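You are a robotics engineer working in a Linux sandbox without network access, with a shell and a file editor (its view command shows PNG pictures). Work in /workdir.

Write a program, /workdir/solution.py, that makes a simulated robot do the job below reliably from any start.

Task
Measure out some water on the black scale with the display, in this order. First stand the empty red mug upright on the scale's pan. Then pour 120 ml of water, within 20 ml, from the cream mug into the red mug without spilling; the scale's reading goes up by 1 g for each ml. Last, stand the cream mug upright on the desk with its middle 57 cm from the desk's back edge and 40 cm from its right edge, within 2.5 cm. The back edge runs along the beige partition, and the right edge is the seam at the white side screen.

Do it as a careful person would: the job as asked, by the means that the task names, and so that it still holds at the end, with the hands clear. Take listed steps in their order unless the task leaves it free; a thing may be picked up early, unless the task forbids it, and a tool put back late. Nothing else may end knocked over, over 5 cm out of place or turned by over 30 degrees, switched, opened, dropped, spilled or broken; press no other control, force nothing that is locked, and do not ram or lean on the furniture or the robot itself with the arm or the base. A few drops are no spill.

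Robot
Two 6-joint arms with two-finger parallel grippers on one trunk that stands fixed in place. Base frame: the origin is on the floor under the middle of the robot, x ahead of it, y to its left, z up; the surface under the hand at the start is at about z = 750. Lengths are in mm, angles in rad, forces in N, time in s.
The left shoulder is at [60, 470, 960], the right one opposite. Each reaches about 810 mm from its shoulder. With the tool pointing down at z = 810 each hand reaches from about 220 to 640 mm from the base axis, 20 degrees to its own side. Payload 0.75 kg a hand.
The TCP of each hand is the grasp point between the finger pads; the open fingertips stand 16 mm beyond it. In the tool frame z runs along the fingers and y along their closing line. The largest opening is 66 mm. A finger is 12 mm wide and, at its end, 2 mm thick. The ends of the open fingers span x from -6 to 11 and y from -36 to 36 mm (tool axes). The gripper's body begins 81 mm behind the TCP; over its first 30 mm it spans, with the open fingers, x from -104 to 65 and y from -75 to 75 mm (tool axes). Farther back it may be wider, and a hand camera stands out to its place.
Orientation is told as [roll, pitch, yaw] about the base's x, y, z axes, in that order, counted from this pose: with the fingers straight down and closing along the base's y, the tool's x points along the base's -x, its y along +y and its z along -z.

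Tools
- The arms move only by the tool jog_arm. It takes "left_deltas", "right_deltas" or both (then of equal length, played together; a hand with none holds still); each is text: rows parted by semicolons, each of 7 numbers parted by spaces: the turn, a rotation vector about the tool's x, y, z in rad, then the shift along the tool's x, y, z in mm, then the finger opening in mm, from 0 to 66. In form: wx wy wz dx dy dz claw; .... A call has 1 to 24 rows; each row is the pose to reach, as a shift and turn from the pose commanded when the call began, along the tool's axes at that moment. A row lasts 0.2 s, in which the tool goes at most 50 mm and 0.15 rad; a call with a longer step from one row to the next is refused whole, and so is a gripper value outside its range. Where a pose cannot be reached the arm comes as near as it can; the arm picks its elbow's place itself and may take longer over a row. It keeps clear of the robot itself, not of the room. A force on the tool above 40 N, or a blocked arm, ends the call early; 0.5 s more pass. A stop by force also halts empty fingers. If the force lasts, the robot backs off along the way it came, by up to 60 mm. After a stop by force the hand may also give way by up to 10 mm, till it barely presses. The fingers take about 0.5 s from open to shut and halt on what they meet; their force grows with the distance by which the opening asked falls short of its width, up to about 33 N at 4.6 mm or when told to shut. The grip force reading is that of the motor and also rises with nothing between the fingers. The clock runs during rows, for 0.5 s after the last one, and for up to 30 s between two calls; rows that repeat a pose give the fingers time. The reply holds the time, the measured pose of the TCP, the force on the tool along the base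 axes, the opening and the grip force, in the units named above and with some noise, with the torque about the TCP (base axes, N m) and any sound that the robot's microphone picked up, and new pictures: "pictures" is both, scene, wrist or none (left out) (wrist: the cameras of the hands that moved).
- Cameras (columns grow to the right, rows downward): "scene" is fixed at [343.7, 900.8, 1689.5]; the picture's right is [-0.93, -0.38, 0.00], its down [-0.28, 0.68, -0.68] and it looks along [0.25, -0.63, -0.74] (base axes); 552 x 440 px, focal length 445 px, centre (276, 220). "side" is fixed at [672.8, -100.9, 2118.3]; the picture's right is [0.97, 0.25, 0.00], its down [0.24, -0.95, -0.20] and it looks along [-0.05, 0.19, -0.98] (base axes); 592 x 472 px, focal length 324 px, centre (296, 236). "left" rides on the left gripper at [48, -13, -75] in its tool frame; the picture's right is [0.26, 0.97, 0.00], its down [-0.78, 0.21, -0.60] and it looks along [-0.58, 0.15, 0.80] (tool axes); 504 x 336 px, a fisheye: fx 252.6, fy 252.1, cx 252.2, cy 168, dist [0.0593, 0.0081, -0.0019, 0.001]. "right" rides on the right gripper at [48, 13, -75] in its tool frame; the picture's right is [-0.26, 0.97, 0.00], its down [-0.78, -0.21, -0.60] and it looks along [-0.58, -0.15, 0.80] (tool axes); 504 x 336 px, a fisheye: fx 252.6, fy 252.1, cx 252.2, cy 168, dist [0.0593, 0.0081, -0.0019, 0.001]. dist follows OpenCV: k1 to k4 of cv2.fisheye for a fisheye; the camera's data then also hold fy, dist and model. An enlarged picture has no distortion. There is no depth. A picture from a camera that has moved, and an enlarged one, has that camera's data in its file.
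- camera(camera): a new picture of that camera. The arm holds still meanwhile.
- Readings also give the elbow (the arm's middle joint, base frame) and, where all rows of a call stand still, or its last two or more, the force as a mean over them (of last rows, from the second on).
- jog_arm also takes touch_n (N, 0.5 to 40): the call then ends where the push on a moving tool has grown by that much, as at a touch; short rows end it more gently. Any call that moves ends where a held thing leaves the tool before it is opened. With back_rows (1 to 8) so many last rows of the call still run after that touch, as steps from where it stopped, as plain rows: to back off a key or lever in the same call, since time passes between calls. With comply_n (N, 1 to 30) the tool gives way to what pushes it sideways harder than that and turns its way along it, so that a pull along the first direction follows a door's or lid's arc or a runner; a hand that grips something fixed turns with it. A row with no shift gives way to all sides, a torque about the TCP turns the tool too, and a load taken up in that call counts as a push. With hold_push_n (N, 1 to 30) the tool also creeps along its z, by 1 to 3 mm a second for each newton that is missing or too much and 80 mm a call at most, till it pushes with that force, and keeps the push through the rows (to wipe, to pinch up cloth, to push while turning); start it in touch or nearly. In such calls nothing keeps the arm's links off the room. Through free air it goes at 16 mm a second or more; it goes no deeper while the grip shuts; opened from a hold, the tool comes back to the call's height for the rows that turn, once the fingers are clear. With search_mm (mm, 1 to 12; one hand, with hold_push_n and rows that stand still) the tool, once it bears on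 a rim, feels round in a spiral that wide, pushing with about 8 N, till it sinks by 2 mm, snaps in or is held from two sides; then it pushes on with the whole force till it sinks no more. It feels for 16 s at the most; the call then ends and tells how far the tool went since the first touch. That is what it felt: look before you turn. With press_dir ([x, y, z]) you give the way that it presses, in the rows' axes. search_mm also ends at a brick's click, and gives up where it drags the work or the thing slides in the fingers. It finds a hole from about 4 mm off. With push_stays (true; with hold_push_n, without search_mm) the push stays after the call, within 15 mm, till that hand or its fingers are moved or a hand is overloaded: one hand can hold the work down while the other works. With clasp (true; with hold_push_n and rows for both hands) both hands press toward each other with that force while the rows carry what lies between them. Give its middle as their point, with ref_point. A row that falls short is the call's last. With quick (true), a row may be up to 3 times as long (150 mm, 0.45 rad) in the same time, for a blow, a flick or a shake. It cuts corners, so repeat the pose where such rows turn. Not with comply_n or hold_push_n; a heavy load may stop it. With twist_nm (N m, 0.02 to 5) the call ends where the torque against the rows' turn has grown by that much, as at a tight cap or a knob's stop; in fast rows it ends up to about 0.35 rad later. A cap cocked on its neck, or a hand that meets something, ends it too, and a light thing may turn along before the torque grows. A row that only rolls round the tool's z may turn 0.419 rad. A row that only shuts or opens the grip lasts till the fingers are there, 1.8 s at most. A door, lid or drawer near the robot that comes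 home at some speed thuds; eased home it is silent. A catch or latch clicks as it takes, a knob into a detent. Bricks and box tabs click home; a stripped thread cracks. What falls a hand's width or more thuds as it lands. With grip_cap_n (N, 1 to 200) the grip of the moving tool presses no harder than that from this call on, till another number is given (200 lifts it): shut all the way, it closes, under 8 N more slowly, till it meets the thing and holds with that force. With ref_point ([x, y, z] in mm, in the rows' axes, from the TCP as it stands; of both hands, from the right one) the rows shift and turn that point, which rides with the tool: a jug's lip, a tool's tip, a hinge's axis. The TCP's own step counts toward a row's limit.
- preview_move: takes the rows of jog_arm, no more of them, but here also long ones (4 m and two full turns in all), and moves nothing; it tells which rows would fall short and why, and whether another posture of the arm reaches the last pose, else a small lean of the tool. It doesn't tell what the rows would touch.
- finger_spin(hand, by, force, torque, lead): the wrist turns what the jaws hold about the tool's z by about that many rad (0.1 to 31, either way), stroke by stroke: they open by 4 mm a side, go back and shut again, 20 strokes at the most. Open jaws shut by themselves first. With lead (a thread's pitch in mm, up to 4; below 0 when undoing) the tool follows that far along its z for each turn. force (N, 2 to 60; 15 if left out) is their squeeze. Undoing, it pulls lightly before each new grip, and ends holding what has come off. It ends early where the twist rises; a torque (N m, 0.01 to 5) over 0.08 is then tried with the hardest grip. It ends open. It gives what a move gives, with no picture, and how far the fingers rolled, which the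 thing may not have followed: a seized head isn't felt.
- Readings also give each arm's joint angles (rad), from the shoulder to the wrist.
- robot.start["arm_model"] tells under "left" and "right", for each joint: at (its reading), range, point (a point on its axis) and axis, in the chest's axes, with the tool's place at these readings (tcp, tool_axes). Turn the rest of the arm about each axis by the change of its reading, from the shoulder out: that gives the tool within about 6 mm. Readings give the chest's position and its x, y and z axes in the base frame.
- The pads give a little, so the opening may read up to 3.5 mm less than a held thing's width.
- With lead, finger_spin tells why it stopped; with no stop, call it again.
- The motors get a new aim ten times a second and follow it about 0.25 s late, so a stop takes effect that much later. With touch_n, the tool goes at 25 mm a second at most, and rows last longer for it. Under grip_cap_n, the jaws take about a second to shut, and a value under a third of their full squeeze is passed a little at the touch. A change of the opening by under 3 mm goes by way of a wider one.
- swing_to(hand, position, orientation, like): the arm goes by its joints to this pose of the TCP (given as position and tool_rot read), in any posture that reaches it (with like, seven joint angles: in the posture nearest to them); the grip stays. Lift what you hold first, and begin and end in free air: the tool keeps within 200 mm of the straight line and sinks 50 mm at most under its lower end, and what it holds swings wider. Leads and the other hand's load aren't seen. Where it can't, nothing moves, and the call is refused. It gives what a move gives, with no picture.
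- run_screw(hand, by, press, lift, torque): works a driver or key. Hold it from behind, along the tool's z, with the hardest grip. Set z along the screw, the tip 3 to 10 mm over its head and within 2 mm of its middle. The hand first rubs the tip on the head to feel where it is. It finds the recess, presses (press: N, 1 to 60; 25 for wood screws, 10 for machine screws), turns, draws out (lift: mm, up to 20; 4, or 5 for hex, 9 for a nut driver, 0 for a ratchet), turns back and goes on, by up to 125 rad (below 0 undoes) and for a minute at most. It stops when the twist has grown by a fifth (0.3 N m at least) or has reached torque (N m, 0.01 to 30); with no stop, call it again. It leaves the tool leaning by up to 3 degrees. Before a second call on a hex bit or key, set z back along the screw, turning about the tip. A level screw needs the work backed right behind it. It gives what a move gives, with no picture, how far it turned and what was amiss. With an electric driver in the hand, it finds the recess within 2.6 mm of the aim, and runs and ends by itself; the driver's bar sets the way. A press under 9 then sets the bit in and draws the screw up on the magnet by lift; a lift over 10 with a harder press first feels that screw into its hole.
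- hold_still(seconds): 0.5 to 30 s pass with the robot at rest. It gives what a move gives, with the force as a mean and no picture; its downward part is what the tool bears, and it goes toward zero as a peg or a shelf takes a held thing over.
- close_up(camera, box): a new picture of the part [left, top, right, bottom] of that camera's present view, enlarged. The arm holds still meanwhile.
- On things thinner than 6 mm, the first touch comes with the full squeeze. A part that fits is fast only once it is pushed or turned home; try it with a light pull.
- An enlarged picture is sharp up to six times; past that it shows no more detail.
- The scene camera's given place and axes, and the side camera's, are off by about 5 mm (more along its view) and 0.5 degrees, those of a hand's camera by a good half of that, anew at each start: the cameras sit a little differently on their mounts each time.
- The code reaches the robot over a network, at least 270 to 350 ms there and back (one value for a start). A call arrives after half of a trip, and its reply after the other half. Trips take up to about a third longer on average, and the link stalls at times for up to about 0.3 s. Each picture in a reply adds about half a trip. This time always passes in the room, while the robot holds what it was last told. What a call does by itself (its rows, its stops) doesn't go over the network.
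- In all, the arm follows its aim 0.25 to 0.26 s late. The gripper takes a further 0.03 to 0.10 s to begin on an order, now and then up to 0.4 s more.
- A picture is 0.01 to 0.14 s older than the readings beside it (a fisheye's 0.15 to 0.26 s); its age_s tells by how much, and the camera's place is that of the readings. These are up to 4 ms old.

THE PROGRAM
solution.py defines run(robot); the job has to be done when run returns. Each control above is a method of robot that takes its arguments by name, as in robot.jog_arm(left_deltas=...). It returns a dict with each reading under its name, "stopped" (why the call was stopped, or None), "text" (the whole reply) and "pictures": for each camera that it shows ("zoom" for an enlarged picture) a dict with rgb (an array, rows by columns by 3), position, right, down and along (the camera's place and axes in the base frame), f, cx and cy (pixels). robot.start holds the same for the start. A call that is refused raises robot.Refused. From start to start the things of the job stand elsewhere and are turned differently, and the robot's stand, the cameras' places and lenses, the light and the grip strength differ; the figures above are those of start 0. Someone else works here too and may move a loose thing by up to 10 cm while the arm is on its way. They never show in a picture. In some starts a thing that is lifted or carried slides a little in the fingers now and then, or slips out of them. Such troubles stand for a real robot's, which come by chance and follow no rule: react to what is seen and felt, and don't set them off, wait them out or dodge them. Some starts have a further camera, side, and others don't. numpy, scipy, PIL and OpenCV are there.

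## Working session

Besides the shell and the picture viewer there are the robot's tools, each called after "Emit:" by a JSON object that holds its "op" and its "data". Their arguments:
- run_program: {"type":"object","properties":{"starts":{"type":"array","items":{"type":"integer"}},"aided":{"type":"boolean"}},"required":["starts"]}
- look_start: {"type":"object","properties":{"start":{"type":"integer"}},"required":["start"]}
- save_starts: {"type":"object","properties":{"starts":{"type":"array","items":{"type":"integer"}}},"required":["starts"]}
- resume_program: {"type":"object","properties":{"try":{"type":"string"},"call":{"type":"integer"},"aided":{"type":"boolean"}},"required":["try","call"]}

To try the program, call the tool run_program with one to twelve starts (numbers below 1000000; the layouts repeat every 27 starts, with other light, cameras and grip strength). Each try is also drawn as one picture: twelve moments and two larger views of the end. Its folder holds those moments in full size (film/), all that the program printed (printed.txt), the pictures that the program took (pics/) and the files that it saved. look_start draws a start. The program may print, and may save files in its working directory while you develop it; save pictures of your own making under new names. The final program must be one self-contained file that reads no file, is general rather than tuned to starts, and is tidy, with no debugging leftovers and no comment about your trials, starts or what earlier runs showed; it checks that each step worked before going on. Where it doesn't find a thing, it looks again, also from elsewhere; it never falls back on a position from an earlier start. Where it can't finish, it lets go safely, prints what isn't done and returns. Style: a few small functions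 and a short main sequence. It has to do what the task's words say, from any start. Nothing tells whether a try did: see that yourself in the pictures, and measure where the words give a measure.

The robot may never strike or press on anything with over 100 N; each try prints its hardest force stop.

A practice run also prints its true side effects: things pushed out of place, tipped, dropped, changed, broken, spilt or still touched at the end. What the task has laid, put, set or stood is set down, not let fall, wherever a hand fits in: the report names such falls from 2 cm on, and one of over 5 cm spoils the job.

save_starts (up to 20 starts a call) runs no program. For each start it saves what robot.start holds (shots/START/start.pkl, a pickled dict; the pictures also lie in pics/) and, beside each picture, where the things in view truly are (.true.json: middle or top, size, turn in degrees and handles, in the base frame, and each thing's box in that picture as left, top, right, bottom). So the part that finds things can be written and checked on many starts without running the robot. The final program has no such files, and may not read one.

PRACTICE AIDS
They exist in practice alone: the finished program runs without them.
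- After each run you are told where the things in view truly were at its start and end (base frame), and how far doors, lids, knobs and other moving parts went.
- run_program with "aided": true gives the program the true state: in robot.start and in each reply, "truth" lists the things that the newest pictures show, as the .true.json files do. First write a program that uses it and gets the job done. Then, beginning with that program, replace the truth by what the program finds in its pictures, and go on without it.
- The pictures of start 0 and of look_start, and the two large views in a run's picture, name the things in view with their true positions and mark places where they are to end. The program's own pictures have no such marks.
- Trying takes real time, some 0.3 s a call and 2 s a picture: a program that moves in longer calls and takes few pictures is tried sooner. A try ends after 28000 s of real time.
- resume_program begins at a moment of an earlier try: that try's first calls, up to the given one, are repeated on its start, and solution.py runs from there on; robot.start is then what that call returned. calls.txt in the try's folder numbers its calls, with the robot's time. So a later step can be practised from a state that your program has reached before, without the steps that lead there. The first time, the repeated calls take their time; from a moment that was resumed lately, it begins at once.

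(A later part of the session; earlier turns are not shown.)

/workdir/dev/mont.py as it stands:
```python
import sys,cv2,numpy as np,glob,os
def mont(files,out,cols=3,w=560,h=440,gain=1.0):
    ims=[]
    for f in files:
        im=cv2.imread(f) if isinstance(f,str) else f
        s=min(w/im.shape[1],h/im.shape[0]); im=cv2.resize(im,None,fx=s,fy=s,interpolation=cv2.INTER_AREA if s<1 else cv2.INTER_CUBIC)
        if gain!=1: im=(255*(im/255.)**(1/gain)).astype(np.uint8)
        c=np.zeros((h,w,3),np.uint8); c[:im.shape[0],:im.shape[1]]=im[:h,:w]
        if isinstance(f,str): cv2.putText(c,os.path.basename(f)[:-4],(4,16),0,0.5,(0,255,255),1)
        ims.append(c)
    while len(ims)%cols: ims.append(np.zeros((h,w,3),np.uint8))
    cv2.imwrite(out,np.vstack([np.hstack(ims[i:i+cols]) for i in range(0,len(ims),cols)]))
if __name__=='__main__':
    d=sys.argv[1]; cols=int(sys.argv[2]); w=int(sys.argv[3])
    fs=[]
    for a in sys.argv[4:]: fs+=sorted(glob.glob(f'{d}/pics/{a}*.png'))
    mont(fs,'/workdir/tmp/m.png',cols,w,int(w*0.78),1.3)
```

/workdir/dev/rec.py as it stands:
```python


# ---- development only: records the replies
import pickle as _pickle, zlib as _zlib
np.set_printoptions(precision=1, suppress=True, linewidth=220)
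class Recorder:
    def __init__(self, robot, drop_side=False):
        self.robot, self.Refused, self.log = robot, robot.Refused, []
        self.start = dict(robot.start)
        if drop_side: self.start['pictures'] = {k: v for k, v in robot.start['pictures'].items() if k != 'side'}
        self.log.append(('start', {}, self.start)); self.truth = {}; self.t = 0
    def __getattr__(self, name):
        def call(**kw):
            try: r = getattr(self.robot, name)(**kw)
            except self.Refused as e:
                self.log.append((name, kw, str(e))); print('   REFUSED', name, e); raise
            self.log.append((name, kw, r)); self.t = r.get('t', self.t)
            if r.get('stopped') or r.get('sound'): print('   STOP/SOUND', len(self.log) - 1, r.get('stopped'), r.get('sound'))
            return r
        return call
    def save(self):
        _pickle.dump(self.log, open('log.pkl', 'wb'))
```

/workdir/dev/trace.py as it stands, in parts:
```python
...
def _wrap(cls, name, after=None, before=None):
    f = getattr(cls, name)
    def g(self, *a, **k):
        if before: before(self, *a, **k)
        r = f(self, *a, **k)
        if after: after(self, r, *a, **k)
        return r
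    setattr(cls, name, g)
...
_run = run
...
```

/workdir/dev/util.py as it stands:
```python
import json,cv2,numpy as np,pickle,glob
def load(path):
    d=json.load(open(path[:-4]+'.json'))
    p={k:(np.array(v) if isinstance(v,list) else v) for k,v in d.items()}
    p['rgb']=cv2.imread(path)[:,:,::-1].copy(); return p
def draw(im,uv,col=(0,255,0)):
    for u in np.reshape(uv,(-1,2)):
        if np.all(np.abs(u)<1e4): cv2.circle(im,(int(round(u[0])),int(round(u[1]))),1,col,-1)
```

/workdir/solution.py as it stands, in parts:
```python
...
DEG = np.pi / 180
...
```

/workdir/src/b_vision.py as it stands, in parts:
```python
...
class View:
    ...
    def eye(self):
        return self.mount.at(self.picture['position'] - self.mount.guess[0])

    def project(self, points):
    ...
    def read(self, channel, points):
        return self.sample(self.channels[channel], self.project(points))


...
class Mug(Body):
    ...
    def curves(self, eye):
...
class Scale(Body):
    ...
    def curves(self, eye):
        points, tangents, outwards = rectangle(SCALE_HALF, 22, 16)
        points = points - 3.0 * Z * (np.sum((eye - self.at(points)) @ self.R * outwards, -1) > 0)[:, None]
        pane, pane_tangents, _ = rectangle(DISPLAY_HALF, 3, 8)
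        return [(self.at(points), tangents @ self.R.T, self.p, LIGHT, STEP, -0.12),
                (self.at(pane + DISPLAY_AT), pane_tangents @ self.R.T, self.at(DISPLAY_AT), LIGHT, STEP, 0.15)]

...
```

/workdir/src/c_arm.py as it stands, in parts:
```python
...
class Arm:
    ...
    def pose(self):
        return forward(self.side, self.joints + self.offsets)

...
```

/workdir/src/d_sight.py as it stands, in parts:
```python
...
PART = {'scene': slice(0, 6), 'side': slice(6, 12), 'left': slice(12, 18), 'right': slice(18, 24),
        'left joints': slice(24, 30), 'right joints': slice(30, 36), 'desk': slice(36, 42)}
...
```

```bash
            R = spin(Z, ANGLES[np.argmin(costs)])
            self.carry(mug, (np.r_[(foot - middle * R[:, 0])[:2], CARRY_Z], R))
            self.check_hold(mug)
            if norm((mug.at(middle * X) - place())[:2]) < 20:
                return self.set_down(mug, place() - middle * R[:, 0], R)
        raise Mishap(f'the {mug.name} does not get to its place')

    def set_down(self, mug, foot, R):
        arm = mug.holder
        arm.settle(*compose((foot + 12 * Z, R), mug.hold), speed=50)
        for arm.load in (arm.load, 0.0):
            arm.move(*compose((foot - 2 * Z, R), mug.hold), speed=25, learn=0)
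        self.let_go(arm)
        mug.place(foot, R, STANDING)
        self.locate(mug, arm)

    def let_go(self, arm):
        for mug in self.sight.held():
            mug.holder = None if mug.holder is arm else mug.holder
        arm.load = 0.0
        arm.grip(36)
        p, R = arm.pose()
        arm.move(p + ABOVE * Z, R, speed=70, learn=0)
        arm.grip(WIDE)

    def relay(self, mug, later, direct):
        """Stands a mug where it can be taken better, if that is worth it; tells whether it did."""
        picking, options = self.plan.picking(mug), []
        spots = self.plan.free_spots(mug, self.sight.look())
        reach = np.max([norm(spots - shoulder) for shoulder in SHOULDER.values()], axis=0) + 0.2 * norm(spots - mug.p)
        for spot in spots[np.argsort(reach)[:10]]:
            table = self.plan.stands(mug, spot)
            wish = (table + later[:, :, None]).min((0, 1))
            putting = (table + self.plan.handle_room(mug, spot) + wish).min(2)
            options.append(((picking + putting).min(), spot, wish, putting))
        cost, spot, wish, putting = min(options, key=lambda option: option[0], default=[np.inf] * 4)
        if not cost + RELAY_COST < direct:
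            return False
        self.fetch(mug, lambda: putting - putting.min())
        self.put(mug, lambda: spot, wish - wish.min())
        return True

    # ---- the steps

    def on_pan(self):
        offset = (self.red.p - self.scale.at(PAN_AT)) @ self.scale.R
        return np.abs(offset[:2]).max() < 30 and abs(offset[2]) < 5

    def stand_red(self):
        plan, red = self.plan, self.red
        self.locate(red)
        if self.on_pan():
            return
        pan = self.scale.at(PAN_AT)
        shoulder = min(SHOULDER.values(), key=lambda shoulder: norm(shoulder - pan))
        nearer = unit((shoulder - pan) * [1, 1, 0]) * np.interp(norm((shoulder - pan)[:2]), [600, 680], [0, 20])
        fetching = (plan.picking(self.cream) + apart_from_handle(ANGLES + np.pi, 60)).min(1).clip(0, RELAY_COST)
        serving = (plan.serving(pan + nearer) + fetching[:, None]).min(0)
        wish = (serving + apart_from_handle(ANGLES[:, None] - ANGLES, 70)).min(1)
        wish = (wish - wish.min()).clip(0, RELAY_COST)
        self.fetch(red, lambda: plan.putting(red, self.scale.at(PAN_AT) + nearer, wish))
        self.put(red, lambda: self.scale.at(PAN_AT) + nearer, wish)
        if not self.on_pan():
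            raise Mishap('the red mug does not stand on the pan')

    def clear_of_red_handle(self):
        return apart_from_handle(ANGLES - azimuth(self.red.R[:, 0]), 70)

    def weigh(self, watcher, outlooks):
        """The scale's reading once it is steady; the free hand moves on to other outlooks if it cannot be read."""
        readings = []
        for _ in range(10):
            self.robot.hold_still(seconds=1.0)
            readings.append(self.sight.grams([watcher]))
            if readings[-1] is None and outlooks:
                watcher.travel(*outlooks.pop(0))
                self.sight.look(watcher)
            elif len(readings) > 1 and None not in readings[-2:] and abs(readings[-1] - readings[-2]) <= 2:
                return readings[-1]
        raise Mishap('the display cannot be read')

    def tip(self, grip):
        """One pour, to a tilt that should about give what is missing."""
        arm, hold, missing = self.cream.holder, grip_of(self.cream), AMOUNT - self.poured
        flow, top = FIRST_FLOW, FIRST_TILT
        if self.tipped is not None:
            flow = np.arccos((self.tipped @ hold[1].T)[2, 2]) / DEG
            top = flow + min(missing / ML_PER_DEGREE, 12)
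        poses = [compose(tilted(self.red.p, grip, *row), hold) for row in burst(flow, top)]
        self.tipped = compose(tilted(self.red.p, grip, top, 0, 0), hold)[1]
        arm.follow(arm.solve(poses), learn=0)

    def pour(self):
        plan, red, cream = self.plan, self.red, self.cream
        self.stand_red()
        self.fetch(cream, lambda: (plan.serving(red.p) + self.clear_of_red_handle()).min(1)[:, None]
                   + apart_from_handle(ANGLES + np.pi, 60))
        arm, watcher = cream.holder, self.other(cream.holder)
        costs = plan.pouring(arm, grip_of(cream), red.p) + self.clear_of_red_handle()
        if costs.min() == np.inf:
            raise Mishap('the red mug cannot be reached with this hold')
        grip, stood = ANGLES[np.argmin(costs)], red.p
        p, R = beside(red.p, grip)
        self.carry(cream, (np.r_[p[:2], CARRY_Z], R @ spin(Z, -azimuth(cream.hold[0]))))
        outlooks = spread_out(plan.outlooks(watcher, grip), 4)
        if outlooks:
            watcher.travel(*outlooks.pop(0))
        self.check_hold(cream, watcher)
        self.tare = self.tare or self.weigh(watcher, outlooks)
        arm.move(*compose(beside(red.p, grip), grip_of(cream)), speed=80)
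        for _ in range(6):
            for _ in range(2):
                if not self.on_pan() or norm(red.p - stood) > 25:
                    raise Mishap('the red mug has moved')
                arm.settle(*compose(tilted(red.p, grip, *READY), grip_of(cream)), speed=60)
                self.check_hold(cream, watcher)
            arm.settle(*compose(tilted(red.p, grip, *READY), grip_of(cream)), speed=60)
            self.tip(grip)
            self.poured = self.weigh(watcher, outlooks) - self.tare
            arm.load = cream.mass = 0.55 - self.poured / 1000
            if self.poured > AMOUNT - 10:
                break
        arm.move(*compose(beside(red.p, grip), grip_of(cream)), speed=60)
        watcher.park()

    def set_aside(self):
        cream, mark, middle = self.cream, self.sight.mark, (HANDLE_R - MUG_R) / 4
        if not cream.holder:
            self.locate(cream)
            self.fetch(cream, lambda: self.plan.putting(cream, mark()))
        self.put(cream, mark, middle=middle)
        if norm(cream.at(middle * X) - mark()) > 10:
            raise Mishap('the cream mug does not stand on its mark')

    def finish(self):
        for arm in self.arms:
            arm.park()
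EOF
cat > dev/trace.py <<'EOF'


# ---- development only: trace
import time as _time, traceback as _tb
_OUT = open('trace.txt', 'w'); _J = {}
def T(*a):
    r = _J['robot']; print(f'[{len(r.log) - 1:3d} t={r.t:5.0f}]', *a, file=_OUT, flush=True)
def _truth():
    out = {}
    for n, kw, r in _J['robot'].log[-4:]:
        if isinstance(r, dict):
            for t in (r.get('truth') or []): out[(t['name'], tuple(t.get('centre', t.get('top', ()))))] = t
    return list(out.values())
def _wrap(cls, name, after=None, before=None):
    f = getattr(cls, name)
    def g(self, *a, **k):
        if before: before(self, *a, **k)
        r = f(self, *a, **k)
        if after: after(self, r, *a, **k)
        return r
    setattr(cls, name, g)
def _after_look(s, views, *a, **k):
    th = _truth(); out = 'look ' + ''.join(v.camera[0:2] + ' ' for v in views)
    for t in s.things:
        out += f"| {t.name} {''.join(v.camera[:2] for v in s.seen[t])} "
        if t.name == 'scale':
            c = [x for x in th if x['name'] == 'post scale pan']
            if c: out += f"{(t.at(PAN_AT) - c[-1]['top']).round().astype(int)}"
        else:
            mid = t.at([19, 0, 47.5]); c = [x for x in th if x['name'] == 'mug']
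            if c:
                x = min(c, key=lambda x: norm(mid - x['centre']))
                out += f"{(mid - x['centre']).round().astype(int)} h{wrap(azimuth(t.R[:, 0]) - x['yaw'] * DEG) / DEG:.0f}"
                if t.holder or x['tilt']: out += f" tilt {np.arccos(min(t.R[2, 2], 1)) / DEG:.1f}/{x['tilt']} hold {grip_of(t)[0] if t.hold else ''} gap {t.holder.gap if t.holder else ''}"
    T(out)
_wrap(Sight, 'look', _after_look)
_wrap(Scale, 'display', lambda s, r, v: T('display', v.camera, r))
for _n in ('find_back', 'find_screen', 'find_seam'): _wrap(Desk, _n, lambda s, r, *a, n=_n: T(n, round(float(r), 1), s.at([-570, 400, 0])))
_wrap(Job, 'take', before=lambda s, m, a, p, R: T('TAKE', m.name, a.side, p, 'lean', round(np.arccos(-R[2, 2]) / DEG), 'facing', round(azimuth(R[:, 1]) / DEG - 90), 'grip-handle', round(wrap(azimuth(p - m.p) - azimuth(m.R[:, 0])) / DEG)))
_wrap(Job, 'set_down', before=lambda s, m, f, R: T('SET', m.name, f, 'handle', round(azimuth(R[:, 0]) / DEG)))
_wrap(Job, 'relay', lambda s, r, m, l, d: T('relay', r, d))
_wrap(Job, 'weigh', lambda s, r, *a: T('WEIGH', r))
_wrap(Planner, 'route', lambda s, r, *a: T('route', [p.round().astype(int).tolist() for p, R in r]))
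_wrap(Arm, 'settle', lambda s, r, p, R, **k: T('settle', s.side, p, s.pose()[0] - p, turn_of(s.pose()[1] @ R.T) / DEG, 'elbow', round(s.joints[2], 2)))
_burst = burst
def burst(flow, top):
    T('BURST', round(flow, 1), round(top, 1)); return _burst(flow, top)
_init = Job.__init__
def _i(self, robot): _J['job'] = self; _init(self, robot)
Job.__init__ = _i
_mi = Failure.__init__
def _m(self, *a): T('!!!', type(self).__name__, *a); _mi(self, *a)
Failure.__init__ = _m
_run = run
def run(robot):
    robot = _J['robot'] = Recorder(robot, DROP_SIDE)
    try: _run(robot)
    except Exception:
        T(_tb.format_exc()); print(_tb.format_exc()[-600:])
    finally:
        j = _J['job']; T('END poured', j.poured, 'mark', j.sight.mark() if hasattr(j.sight, 'corner') else None); print('poured', j.poured)
        robot.save()
DROP_SIDE = False
EOF
cat > src/g_main.py <<'EOF'


def run(robot):
    job = Job(robot)
    job.survey()
    job.stand_red()
    job.pour()
    job.set_aside()
    job.finish()
EOF
cat > build.sh <<'EOF'
#!/bin/sh
cd /workdir
if [ "$1" = final ]; then cat src/[a-g]_*.py > solution.py
else cat src/[a-g]_*.py dev/rec.py dev/trace.py > solution.py; for x in "$@"; do echo "$x" >> solution.py; done; fi
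python -c "import ast;ast.parse(open('/workdir/solution.py').read())"
EOF
chmod +x build.sh; sed -i "s/for f in ('a_head','b_vision','c_arm','d_sight')/for f in ('a_head','b_vision','c_arm','d_sight','e_plan','f_job')/" dev/replay.py
cat > dev/t5.py <<'EOF'
from replay import *
class Stop(Exception): pass
def setup(s):
    r=Replay('/workdir/runs/015_start0/log.pkl'); job=Job(r); T=truth_of(things(s)); sg=job.sight
    for t in sg.things: t.place(T[t.name][0],spin(Z,T[t.name][1]),t.spread)
    sg.corner=(T['desk'][0],spin(Z,T['desk'][1])); sg.link_desk(); job.locate=lambda *a:None
    return job
def show(job,costs,mug):
    r,c=np.unravel_index(np.argmin(costs),costs.shape); h=job.plan.holds[r]
    return h,c,f"{costs.min():.1f} {h.arm.side[0]} lean{h.lean/DEG:.0f} s{h.side} γ{wrap(ANGLES[c])/DEG:.0f}"
if __name__=='__main__':
  for s in range(27):
    job=setup(s); plan=job.plan; t0=time.time(); out=[]
    def fetch(mug,onward):
        later=onward(); costs=plan.picking(mug)+later; h,c,txt=show(job,costs,mug); out.append(mug.name+' '+txt+f' (later {later.min():.1f})')
        mug.hold=compose((np.zeros(3),spin(Z,ANGLES[c])),h.pose); mug.holder=h.arm
        if mug is job.cream:
            co=plan.pouring(h.arm,grip_of(mug),job.red.p)+job.clear_of_red_handle(); g=ANGLES[np.argmin(co)]
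            ol=plan.outlooks(job.other(h.arm),g) if costs.min()<np.inf else []
            out.append(f'pour {co.min():.1f} g{wrap(g)/DEG:.0f}'+(f' outlook {ol[0][0]:.1f} {ol[0][1][0].round()}' if ol else '')); raise Stop
    def put(mug,place,wish=0,middle=0):
        foot=place(); costs=plan.standing(mug,mug.holder,grip_of(mug),foot)[SUMS[round(azimuth(mug.hold[0])/ANGLES[1])%36]]+plan.handle_room(mug,foot)+wish
        mug.holder=None; mug.place(foot,spin(Z,ANGLES[np.argmin(costs)]),STANDING); out.append(f'put {costs.min():.1f} h{wrap(ANGLES[np.argmin(costs)])/DEG:.0f}')
    job.fetch,job.put=fetch,put
    try: job.pour()
    except Stop: pass
    print(s,' | '.join(out),f'{time.time()-t0:.0f}s',flush=True)
EOF
cd dev; python t5.py
```

```text
0 red 2.5 l lean50 s1 γ110 (later 1.6) | put 0.8 h-20 | cream inf l lean0 s1 γ0 (later 2.7) | pour inf g0 0s
1 red 1.7 l lean40 s-1 γ130 (later 0.9) | put 0.5 h70 | cream inf l lean0 s1 γ0 (later 2.0) | pour inf g0 0s
2 red 2.3 l lean50 s-1 γ100 (later 1.4) | put 0.7 h100 | cream inf l lean0 s1 γ0 (later 2.5) | pour inf g0 0s
3 red 0.1 l lean0 s1 γ170 (later 0.0) | put 0.1 h-90 | cream 0.1 l lean0 s1 γ90 (later 0.0) | pour 0.0 g50 outlook 1.1 [ 271.   89. 1030.] 1s
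4 red 0.3 l lean0 s1 γ140 (later 0.0) | put 0.1 h-20 | cream 1.0 l lean30 s-1 γ-70 (later 0.2) | pour 0.3 g-120 outlook 1.0 [ 343.   56. 1030.] 1s
5 red 0.0 l lean0 s-1 γ90 (later 0.0) | put 0.0 h160 | cream 0.1 l lean0 s-1 γ-80 (later 0.0) | pour 0.0 g-80 outlook 1.2 [ 251.  105. 1030.] 1s
6 red 0.0 l lean0 s-1 γ120 (later 0.0) | put 0.0 h120 | cream 1.0 l lean30 s-1 γ-70 (later 0.0) | pour 0.1 g-100 outlook 1.3 [ 246.   17. 1110.] 1s
7 red 0.2 l lean0 s1 γ150 (later 0.0) | put 0.2 h-50 | cream 1.1 l lean30 s-1 γ-80 (later 0.0) | pour 0.8 g-150 outlook 0.8 [ 230.   58. 1030.] 1s
8 red 0.0 l lean0 s-1 γ110 (later 0.0) | put 0.0 h130 | cream 0.2 l lean15 s-1 γ-70 (later 0.0) | pour 0.0 g-100 outlook 1.2 [ 218.   11. 1110.] 1s
9 red 1.9 l lean40 s1 γ-160 (later 1.1) | put 0.7 h-120 | cream inf l lean0 s1 γ0 (later 2.1) | pour inf g0 0s
10 red 0.0 l lean0 s-1 γ100 (later 0.0) | put 0.0 h140 | cream 0.3 l lean15 s-1 γ-70 (later 0.0) | pour 0.0 g-90 outlook 1.4 [ 271.   21. 1030.] 1s
11 red 0.0 l lean0 s1 γ-90 (later 0.0) | put 0.0 h160 | cream 0.0 l lean0 s-1 γ-80 (later 0.0) | pour 0.0 g-90 outlook 1.0 [ 282.   45. 1030.] 1s
12 red 0.0 l lean0 s-1 γ130 (later 0.0) | put 0.0 h90 | cream 1.7 l lean40 s-1 γ-80 (later 0.1) | pour 0.3 g-100 outlook 1.3 [ 338.   35. 1030.] 1s
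13 red 0.0 l lean0 s1 γ110 (later 0.0) | put 0.0 h-10 | cream 0.2 l lean15 s-1 γ-70 (later 0.1) | pour 0.1 g-110 outlook 1.1 [ 242.   38. 1030.] 1s
14 red 0.0 l lean0 s-1 γ80 (later 0.0) | put 0.0 h160 | cream 0.3 l lean15 s-1 γ-70 (later 0.0) | pour 0.0 g-100 outlook 1.7 [ 247.   46. 1030.] 1s
15 red 0.0 l lean0 s1 γ70 (later 0.0) | put 0.0 h10 | cream 0.4 l lean15 s-1 γ-70 (later 0.0) | pour 0.0 g-90 outlook 1.4 [ 214.   58. 1030.] 1s
16 red 2.3 l lean50 s-1 γ-130 (later 1.4) | put 0.6 h-30 | cream inf l lean0 s1 γ0 (later 2.4) | pour inf g0 0s
17 red 0.1 l lean0 s1 γ70 (later 0.0) | put 0.0 h0 | cream 0.5 l lean15 s-1 γ-80 (later 0.0) | pour 0.0 g-100 outlook 1.2 [ 213.   10. 1110.] 1s
18 red 0.1 l lean0 s1 γ-120 (later 0.0) | put 0.1 h160 | cream 1.0 l lean30 s-1 γ-80 (later 0.0) | pour 0.1 g-100 outlook 1.4 [ 209.   57. 1030.] 1s
19 red 0.2 l lean0 s1 γ140 (later 0.0) | put 0.1 h-30 | cream 2.1 l lean40 s-1 γ-70 (later 0.1) | pour 0.8 g-150 outlook 0.6 [ 251.   84. 1030.] 1s
20 red 0.0 l lean0 s-1 γ140 (later 0.0) | put 0.0 h100 | cream 0.2 l lean15 s-1 γ-70 (later 0.0) | pour 0.0 g-90 outlook 1.4 [ 265.   20. 1110.] 1s
21 red 0.0 l lean0 s-1 γ90 (later 0.0) | put 0.0 h150 | cream 1.3 l lean30 s-1 γ-70 (later 0.0) | pour 0.1 g-110 outlook 1.3 [ 229.   13. 1110.] 1s
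22 red 0.0 l lean0 s-1 γ-140 (later 0.0) | put 0.0 h20 | cream 1.5 l lean30 s-1 γ-70 (later 0.0) | pour 0.1 g-100 outlook 1.3 [ 237.   15. 1110.] 1s
23 red 0.0 l lean0 s-1 γ120 (later 0.0) | put 0.0 h120 | cream 0.4 l lean15 s-1 γ-80 (later 0.0) | pour 0.0 g-100 outlook 1.2 [ 221.   12. 1110.] 1s
24 red 0.1 l lean0 s1 γ-120 (later 0.0) | put 0.0 h170 | cream 0.2 l lean15 s-1 γ-70 (later 0.0) | pour 0.0 g-90 outlook 1.4 [ 261.   19. 1110.] 1s
25 red 0.0 l lean0 s1 γ80 (later 0.0) | put 0.0 h0 | cream 0.1 l lean0 s-1 γ-70 (later 0.0) | pour 0.1 g-100 outlook 1.4 [ 268.   21. 1030.] 1s
26 red 0.0 l lean0 s1 γ90 (later 0.0) | put 0.0 h0 | cream 1.0 l lean30 s-1 γ-80 (later 0.1) | pour 0.1 g-100 outlook 1.3 [ 243.   75. 1030.] 1s
```

```bash
cd /workdir; ./build.sh; wc -l solution.py
```

```text
1329 solution.py
```

Emit:
{"op": "run_program", "data": {"starts": [3,4], "aided": true}}

```text
start 3: the program ran to its end; ended at 277 s after 159 calls; force stops 0; side effects: none; picture: runs/016_start3/film.png
truly, at the start (base frame, mm): mug middle [224.0, 181.0, 797.0], turned -139.0 degrees; post scale pan top [429.0, 370.0, 768.0], turned -90.0 degrees; mug middle [334.0, 101.0, 797.0], turned -90.0 degrees; spare desk top [510.0, 410.0, 750.0], turned -90.0 degrees; post scale tare button middle [325.0, 315.0, 769.0], slid to -0.0 (shut 0.0, open 2.0); post scale middle [411.0, 370.0, 759.0], turned -90.0 degrees; front right aerial middle [620.0, -547.0, 820.0], turned to -16.2 degrees (shut 0.0, open -75.0); network plug middle [626.0, -471.0, 779.0], turned -99.0 degrees; sticky note middle [690.0, -434.0, 814.0], turned -88.0 degrees; router power plug middle [648.0, -377.0, 777.0], turned -99.0 degrees; lid middle [500.0, 810.0, 960.0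], turned -90.0 degrees; right aerial middle [708.0, -588.0, 824.0], turned to -5.1 degrees (shut 0.0, open -75.0); front left aerial middle [682.0, -296.0, 799.0], turned to 63.7 degrees (shut 0.0, open 75.0)
truly, at the end (base frame, mm): mug middle [431.0, 354.0, 815.0], turned -88.0 degrees; post scale pan top [429.0, 370.0, 768.0], turned -90.0 degrees; mug middle [335.0, 208.0, 797.0], turned -10.0 degrees; spare desk top [510.0, 410.0, 750.0], turned -90.0 degrees; post scale tare button middle [325.0, 315.0, 769.0], slid to -0.0 (shut 0.0, open 2.0); post scale middle [411.0, 370.0, 759.0], turned -90.0 degrees; microfibre cloth middle [301.0, 729.0, 753.0], its own corners [[123.0, 883.0, 743.0], [148.0, 561.0, 754.0], [470.0, 581.0, 753.0], [444.0, 903.0, 755.0]], 100% lying open; lid middle [500.0, 810.0, 960.0], turned -90.0 degrees
truly, parts that move: post scale tare button slides from 0 (shut) to 2 (open) mm: -0 at the start, -0 to -0 on the way, -0 at the end; front right aerial turns from 0 (shut) to -75 (open) degrees: -16.2 at the start, -16.2 to -16.2 on the way, -16.2 at the end; right aerial turns from 0 (shut) to -75 (open) degrees: -5.1 at the start, -5.1 to -5.1 on the way, -5.1 at the end; front left aerial turns from 0 (shut) to 75 (open) degrees: 63.7 at the start, 63.7 to 63.7 on the way, 63.7 at the end
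poured 120

start 4: the program ran to its end; ended at 288 s after 159 calls; force stops 0; side effects: none; picture: runs/016_start4/film.png
truly, at the start (base frame, mm): mug middle [327.0, 119.0, 797.0], turned -136.0 degrees; post scale pan top [537.0, 320.0, 768.0], turned -90.0 degrees; mug middle [480.0, 1.0, 797.0], turned -90.0 degrees; spare desk top [610.0, 360.0, 750.0], turned -90.0 degrees; usb stick middle [340.0, -20.0, 754.0], turned -50.0 degrees; post scale tare button middle [433.0, 265.0, 769.0], slid to -0.0 (shut 0.0, open 2.0); post scale middle [519.0, 320.0, 759.0], turned -90.0 degrees; eraser middle [549.0, -40.0, 756.0], turned -90.0 degrees
truly, at the end (base frame, mm): mug middle [556.0, 312.0, 815.0], turned -26.0 degrees; post scale pan top [537.0, 320.0, 768.0], turned -90.0 degrees; mug middle [426.0, 145.0, 797.0], turned -101.0 degrees; spare desk top [610.0, 360.0, 750.0], turned -90.0 degrees; microfibre cloth middle [401.0, 679.0, 753.0], its own corners [[223.0, 833.0, 743.0], [248.0, 511.0, 754.0], [570.0, 531.0, 753.0], [544.0, 853.0, 755.0]], 100% lying open; post scale tare button middle [433.0, 265.0, 769.0], slid to -0.0 (shut 0.0, open 2.0)
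truly, parts that move: post scale tare button slides from 0 (shut) to 2 (open) mm: -0 at the start, -0 to -0 on the way, -0 at the end
poured 133
```

```bash
cd /workdir; cat runs/016_start3/trace.txt | cut -c1-230; grep -v "look\|settle" runs/016_start4/trace.txt | cut -c1-200
```

```text
[  6 t=    8] look sc si | scale sc [ 6 -8  0]| red scsi [ 5 -4  0] h-1| cream sisc [ 6 -5  1] h-0
[ 11 t=   17] look sc si le | scale lescsi [8 2 0]| red lescsi [7 1 1] h4| cream lesisc [7 2 1] h-0
[ 17 t=   29] look sc si le | scale lescsi [7 4 0]| red lescsi [5 3 1] h-1| cream silesc [6 3 1] h-0
[ 19 t=   29] look sc si | scale scsi [10  4  0]| red scsi [9 3 1] h4| cream sisc [9 3 1] h-0
[ 21 t=   29] look sc si | scale scsi [11  5  0]| red scsi [10  3  1] h4| cream scsi [10  4  1] h-0
[ 23 t=   29] look sc si | scale scsi [11  5  0]| red scsi [11  3  1] h4| cream scsi [11  4  1] h-0
[ 29 t=   43] look sc si le | scale scsi [12  5  0]| red scsi [11  3  1] h4| cream scsi [13  4  1] h5
[ 29 t=   43] find_back 44.2 [345.9 774.9 749.7]
[ 29 t=   43] find_screen 2.7 [347.3 204.9 749.7]
[ 35 t=   56] look sc si ri | scale scrisi [10  2  0]| red scrisi [8 0 1] h4| cream risi [8 1 1] h-0
[ 40 t=   64] look sc si ri | scale riscsi [10  2  0]| red scrisi [8 1 1] h-1| cream riscsi [10  0  1] h-0
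[ 47 t=   73] look sc si ri | scale scsi [11  4  0]| red scsi [10  3  1] h4| cream scrisi [11  3  1] h5
[ 47 t=   73] find_back 58.9 [361.1 775.4 749.7]
[ 47 t=   73] find_screen 2.9 [350.5 210.5 749.7]
[ 47 t=   73] find_seam 8.2 [350.4 208.5 749.7]
[ 50 t=   81] look sc si | scale scsi [13  3  0]| red scsi [12  2  1] h4| cream scsi [12  2  1] h-0
[ 56 t=   92] look sc si le | scale sclesi [9 7 0]| red silesc [8 4 1] h4| cream lescsi [8 5 1] h-0
[ 56 t=   92] TAKE red left [275.2 221.1 831.2] lean 0 facing -45 grip-handle 172
[ 57 t=   96] settle left [275.2 221.1 873.2] [-0.6 -0.6 -0.2] [-0.2  0.  -0.3] elbow 2.12
[ 64 t=  105] look sc si le | scale sclesi [7 5 0]| red siscle [-1  1  2] h-12 tilt 2.0/1 hold [45.6 -0.  80.3] gap 4.2| cream sisc [8 4 1] h-0
[ 64 t=  105] route [[252, 186, 785], [436, 375, 785], [436, 375, 785]]
[ 69 t=  113] look sc si le | scale scsi [8 2 0]| red siscle [ 3 -1  1] h-12 tilt 0.1/1 hold [50.9  0.  85. ] gap 4.2| cream sisc [8 0 1] h-0
[ 69 t=  113] SET red [436.8 371.7 767.5] handle -100
[ 70 t=  116] settle left [432.5 422.5 864.5] [1.3 0.4 0.1] [ 0.1 -0.3  0.2] elbow 1.93
[ 79 t=  130] look sc si le | scale scsi [8 2 0]| red siscle [6 1 0] h-2| cream sisc [10  0  1] h5
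[ 81 t=  130] look sc si | scale scsi [8 4 0]| red sisc [7 3 0] h-2| cream scsi [10  2  1] h5
[ 88 t=  145] look sc si le | scale scsi [ 6  6 -1]| red scsi [4 5 0] h-2| cream lesc [3 1 1] h-0
[ 88 t=  145] TAKE cream left [374.4 119.6 831.5] lean 0 facing -85 grip-handle 87
[ 89 t=  148] settle left [374.4 119.6 873.5] [-0.1  0.2 -1.1] [-0.  -0.1  0.2] elbow 1.5
[ 96 t=  157] look sc si le | scale scsi [ 7  4 -1]| red scsi [5 4 0] h-2| cream sc [ 1  7 -6] h-20 tilt 4.0/2 hold [41.8 -0.  85.2] gap 5.0
[ 96 t=  157] route [[341, 114, 885], [471, 474, 885], [471, 474, 785]]
[108 t=  184] look sc si le ri | scale scrisi [ 7  4 -1]| red siscri [7 4 0] h3| cream riscsi [ 4 -3  4] h-26 tilt 1.1/2 hold [49.6  0.  77.9] gap 4.4
[111 t=  188] display right (300, np.float32(0.9290953))
[114 t=  192] display right (300, np.float32(0.9189829))
[114 t=  192] WEIGH 300
[116 t=  199] settle left [464.7 454.9 970. ] [-0.3 -2.  -0.9] [-0.4  0.3 -0.1] elbow 1.8
[122 t=  203] look sc si le ri | scale scrisi [ 6  3 -1]| red lesirisc [6 3 0] h3| cream riscle [ 0 -4 -3] h-23 tilt 29.9/30 hold [49.  -0.  79.2] gap 4.4
[123 t=  207] settle left [463.5 452.3 970.8] [-0.  -0.1 -1. ] [-0.3 -0.1  0.3] elbow 1.83
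[129 t=  211] look sc si le ri | scale scrisi [ 6  3 -1]| red lesirisc [6 3 0] h3| cream riscle [ 0 -4 -5] h-21 tilt 33.4/34 hold [50.1  0.  80.1] gap 4.4
[130 t=  214] settle left [463.4 452.8 972.3] [-1.   0.  -0.3] [-0.1  0.1  0. ] elbow 1.84
[130 t=  214] BURST 48.0 70.0
[134 t=  223] display right (420, np.float32(0.9410691))
[137 t=  226] display right (420, np.float32(0.9317892))
[137 t=  226] WEIGH 420
[140 t=  238] route [[470, 475, 885], [325, 213, 885], [325, 213, 785]]
[147 t=  251] look sc si le | scale lesi [ 4  2 -1]| red lescsi [2 1 0] h-7| cream sisc [  3 -10   5] h-30 tilt 3.2/1 hold [45.2 -0.  79.2] gap 3.6
[147 t=  251] SET cream [324.5 212.6 749.7] handle -40
[148 t=  255] settle left [345.6 252.6 841. ] [-1.1  0.7 -0.6] [0.  0.2 0.2] elbow 2.1
[157 t=  269] look sc si le | scale scsi [ 5  3 -1]| red lescsi [2 2 0] h-7| cream siscle [5 1 0] h0
[159 t=  277] END poured 120 mark [331.6 206.5 749.7]
[ 29 t=   46] find_back 47.9 [437.9 725.2 749.9]
[ 29 t=   46] find_screen 2.0 [436.2 150.2 749.9]
[ 47 t=   78] find_back 55.8 [436.4 723.7 749.8]
[ 47 t=   78] find_screen 2.4 [437.3 153.7 749.8]
[ 47 t=   78] find_seam 3.7 [437.3 156.7 749.8]
[ 56 t=   97] TAKE red left [381.7 124.6 831. ] lean 0 facing -95 grip-handle 117
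[ 64 t=  111] route [[343, 125, 785], [543, 324, 785], [543, 324, 785]]
[ 71 t=  125] SET red [541.4 321.9 767.7] handle -10
[ 90 t=  160] TAKE cream left [448.5   5.5 830.7] lean 30 facing -70 grip-handle -67
[ 98 t=  173] route [[474, 11, 785], [492, 234, 785], [492, 234, 785]]
[111 t=  198] display right (300, np.float32(0.9352394))
[114 t=  202] display right (300, np.float32(0.93198305))
[114 t=  202] WEIGH 300
[131 t=  228] BURST 48.0 70.0
[135 t=  237] display right (433, np.float32(0.92896026))
[138 t=  241] display right (433, np.float32(0.92925143))
[138 t=  241] WEIGH 433
[141 t=  253] route [[490, 233, 785], [432, 166, 785], [432, 166, 785]]
[147 t=  262] SET cream [431.5 166.  749.8] handle -90
[159 t=  288] END poured 133 mark [431.3 156.5 749.8]
```

View /workdir/runs/016_start4/film.png

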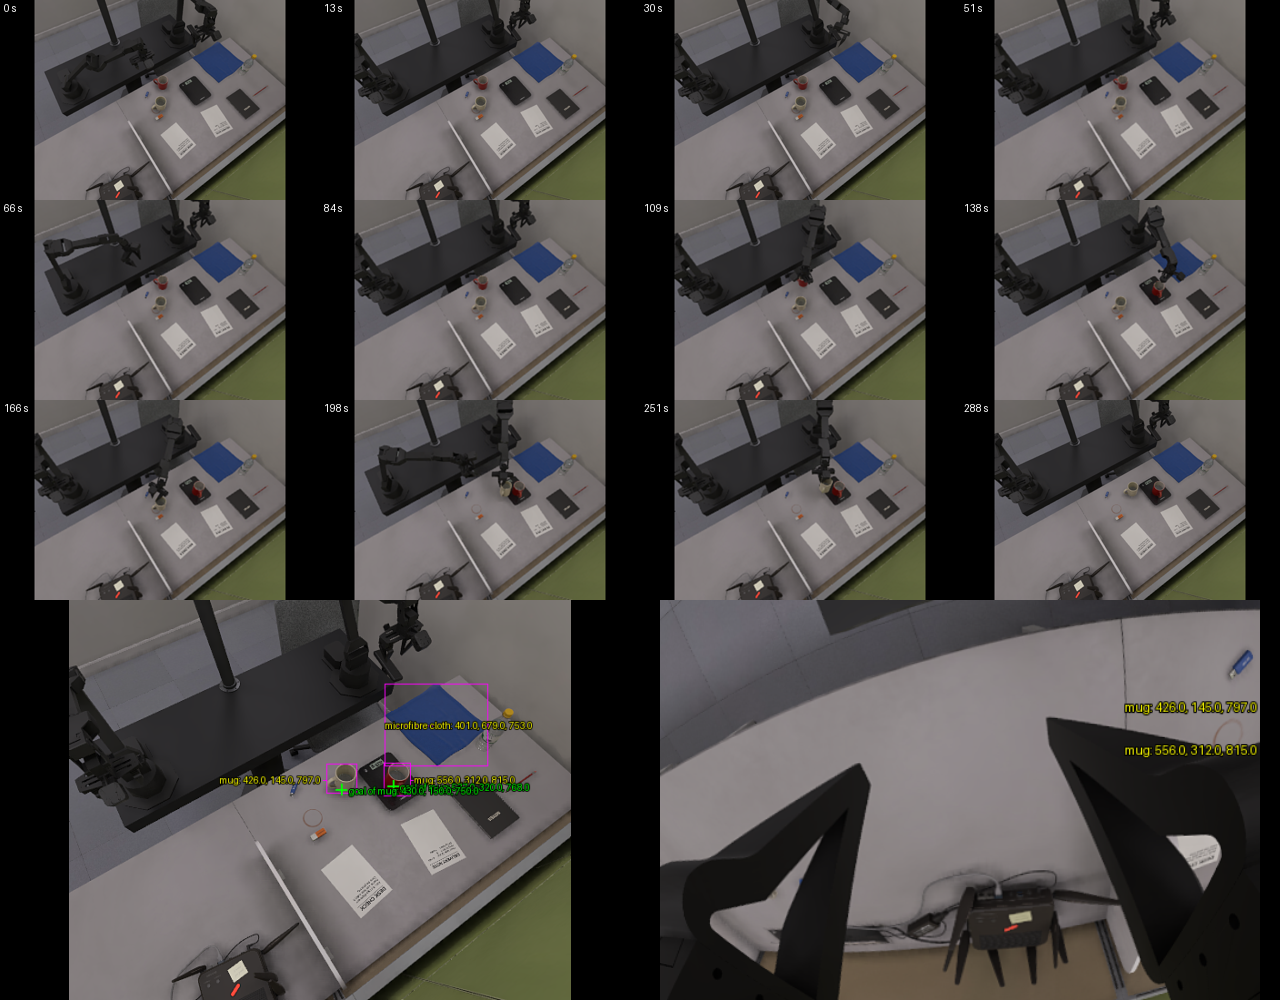

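```bash
cd /workdir; grep "hold" runs/016_start4/trace.txt | sed 's/| scale[^|]*//' | cut -c1-200; cat > dev/rp.py <<'EOF'
"""Replays a whole run: python rp.py RUN [look indices...] -> overlays of those looks"""
import sys,pickle,os; sys.path.insert(0,'/workdir/dev')
from util import draw
from mont import mont
import glob
src=''.join(open(f).read() for f in sorted(glob.glob(os.environ.get('SRC','/workdir/src')+'/[a-g]_*.py')))
run_dir='/workdir/runs/'+sys.argv[1]
os.chdir('/workdir/tmp')
exec(compile(src+open('/workdir/dev/rec.py').read()+open('/workdir/dev/trace.py').read(),'sol','exec'))
class Done(BaseException): pass
class Replay:
    class Refused(Exception): pass
    def __init__(s,path):
        s.all=pickle.load(open(path,'rb')); s.start=dict(s.all[0][2]); s.i=0; s.last=s.start; s.t=0
    @property
    def log(s): return s.all[:s.i+1]
    def step(s):
        s.i+=1
        if s.i>=len(s.all): raise Done
        n,kw,r=s.all[s.i]
        if isinstance(r,dict) and 'left_joint angles' in r: s.last=r; s.t=r['t']
        return n,kw,r
    def skip_to(s,names,camera=None):
        while True:
            n,kw,r=s.step()
            if n in names and (camera is None or kw['camera']==camera): return r
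    def camera(s,camera): return s.skip_to(['camera'],camera)
    def close_up(s,camera,box): return s.skip_to(['close_up'],camera)
    def hold_still(s,seconds): return s.skip_to(['hold_still'])
    def jog_arm(s,**kw):
        if s.i+1<len(s.all) and s.all[s.i+1][0]=='jog_arm': return s.step()[2]
        return dict(s.last,stopped=None)
    def swing_to(s,**kw):
        if s.i+1<len(s.all) and s.all[s.i+1][0]=='swing_to':
            r=s.step()[2]
            if isinstance(r,str): raise s.Refused(r)
            return r
        return s.last
def overlay(v,ths):
    im=v.picture['rgb'][:,:,::-1].copy()
    for t in ths:
        for c in t.curves(v.eye()): draw(im,v.project(c[0]))
    for a in _J['job'].arms:
        p,R=a.pose()
        for y in (-a.gap/2,a.gap/2): draw(im,v.project(p+np.array([[-6,y,16],[6,y,16],[0,y,0]])@R.T),(0,0,255))
    return im
ims=[]
want=[int(a) for a in sys.argv[2:]]
def aft(s,views,*a,**k):
    if _J['robot'].i in want:
        ims.extend(overlay(v,s.things) for v in views)
        print(_J['robot'].i,'errors',*[f'{k} {s.errors[v][:3].round(1)} {(s.errors[v][3:]/DEG).round(1)}' for k,v in list(PART.items())[:4]],s.errors[24:36]/DEG)
        if _J['robot'].i==want[-1]: raise Done
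_wrap(Sight,'look',aft)
if __name__=='__main__':
    robot=_J['robot']=Replay(run_dir+'/log.pkl')
    try: _run(robot)
    except Done: pass
    if ims: mont(ims,'/workdir/tmp/m.png',min(len(ims),int(os.environ.get('COLS',3))),int(os.environ.get('W',620)),int(int(os.environ.get('W',620))*0.75),1.3)
EOF
cd dev; python rp.py 016_start3 56 64 69
```

```text
[ 64 t=  111] look sc si le | red scsile [  8 -11  10] h16 tilt 6.3/1 hold [37.7  0.  74.4] gap 3.8| cream scsi [6 3 1] h0
[ 71 t=  125] look sc si le | red silesc [5 4 2] h15 tilt 4.7/6 hold [39.2 -0.  80.2] gap 3.8| cream scsi [5 1 0] h0
[ 98 t=  173] look sc si le | red sisc [5 4 0] h1| cream sisc [ 7  2 -5] h6 tilt 3.1/4 hold [25.4 -0.  88.2] gap 5.3
[108 t=  193] look sc si le ri | red lesisc [4 3 0] h1| cream lesirisc [ 7  4 -3] h10 tilt 8.6/9 hold [28.5 -0.  91.4] gap 4.1
[123 t=  216] look sc si le ri | red lerisisc [5 4 0] h-4| cream sirisc [ 6  3 -2] h7 tilt 32.2/33 hold [34.1 -0.  96.7] gap 4.1
[130 t=  224] look sc si le ri | red sirisc [7 4 0] h-4| cream risc [8 2 0] h6 tilt 32.8/35 hold [30.7  0.  94.7] gap 4.1
[147 t=  262] look sc si le | red sisc [4 3 0] h1| cream lesisc [ 6  0 -3] h10 tilt 4.8/7 hold [27.1 -0.  98.4] gap 3.6
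56 errors scene [-11.8  -2.6   6.4] [ 0.2 -0.3  0.3] side [-3.7  3.4  4.5] [ 0.5 -0.5 -0. ] left [ 3.   0.6 -0.6] [ 0.3  0.1 -0. ] right [-5.1  4.8  3.2] [-0.1 -0.2 -0. ] [-2.  -0.4  0.1 -0.5  2.5 -0.1 -0.3  1.4 -1.3 -1.4  0.5  0.3]
64 errors scene [-12.6  -2.2   6.1] [ 0.3 -0.2  0.3] side [-5.1  4.   4.2] [ 0.5 -0.5  0.1] left [ 3.7  0.5 -2.3] [ 0.3  0.2 -0. ] right [-4.9  5.   3.3] [-0.1 -0.2 -0. ] [-2.2 -0.6  0.3 -0.6  2.6 -0.3 -0.1  1.3 -1.3 -1.4  0.5  0.4]
69 errors scene [-12.4  -5.7   5.9] [ 0.2 -0.3  0.5] side [-6.2  1.9  4.3] [ 0.5 -0.6  0.2] left [ 1.9 -0.3 -1. ] [ 0.3  0.3 -0. ] right [-4.4  4.6  3. ] [-0.2 -0.3 -0. ] [-2.  -0.6 -0.2 -0.5  2.9  0.2 -0.2  0.8 -0.7 -1.5  0.4  0.3]
```

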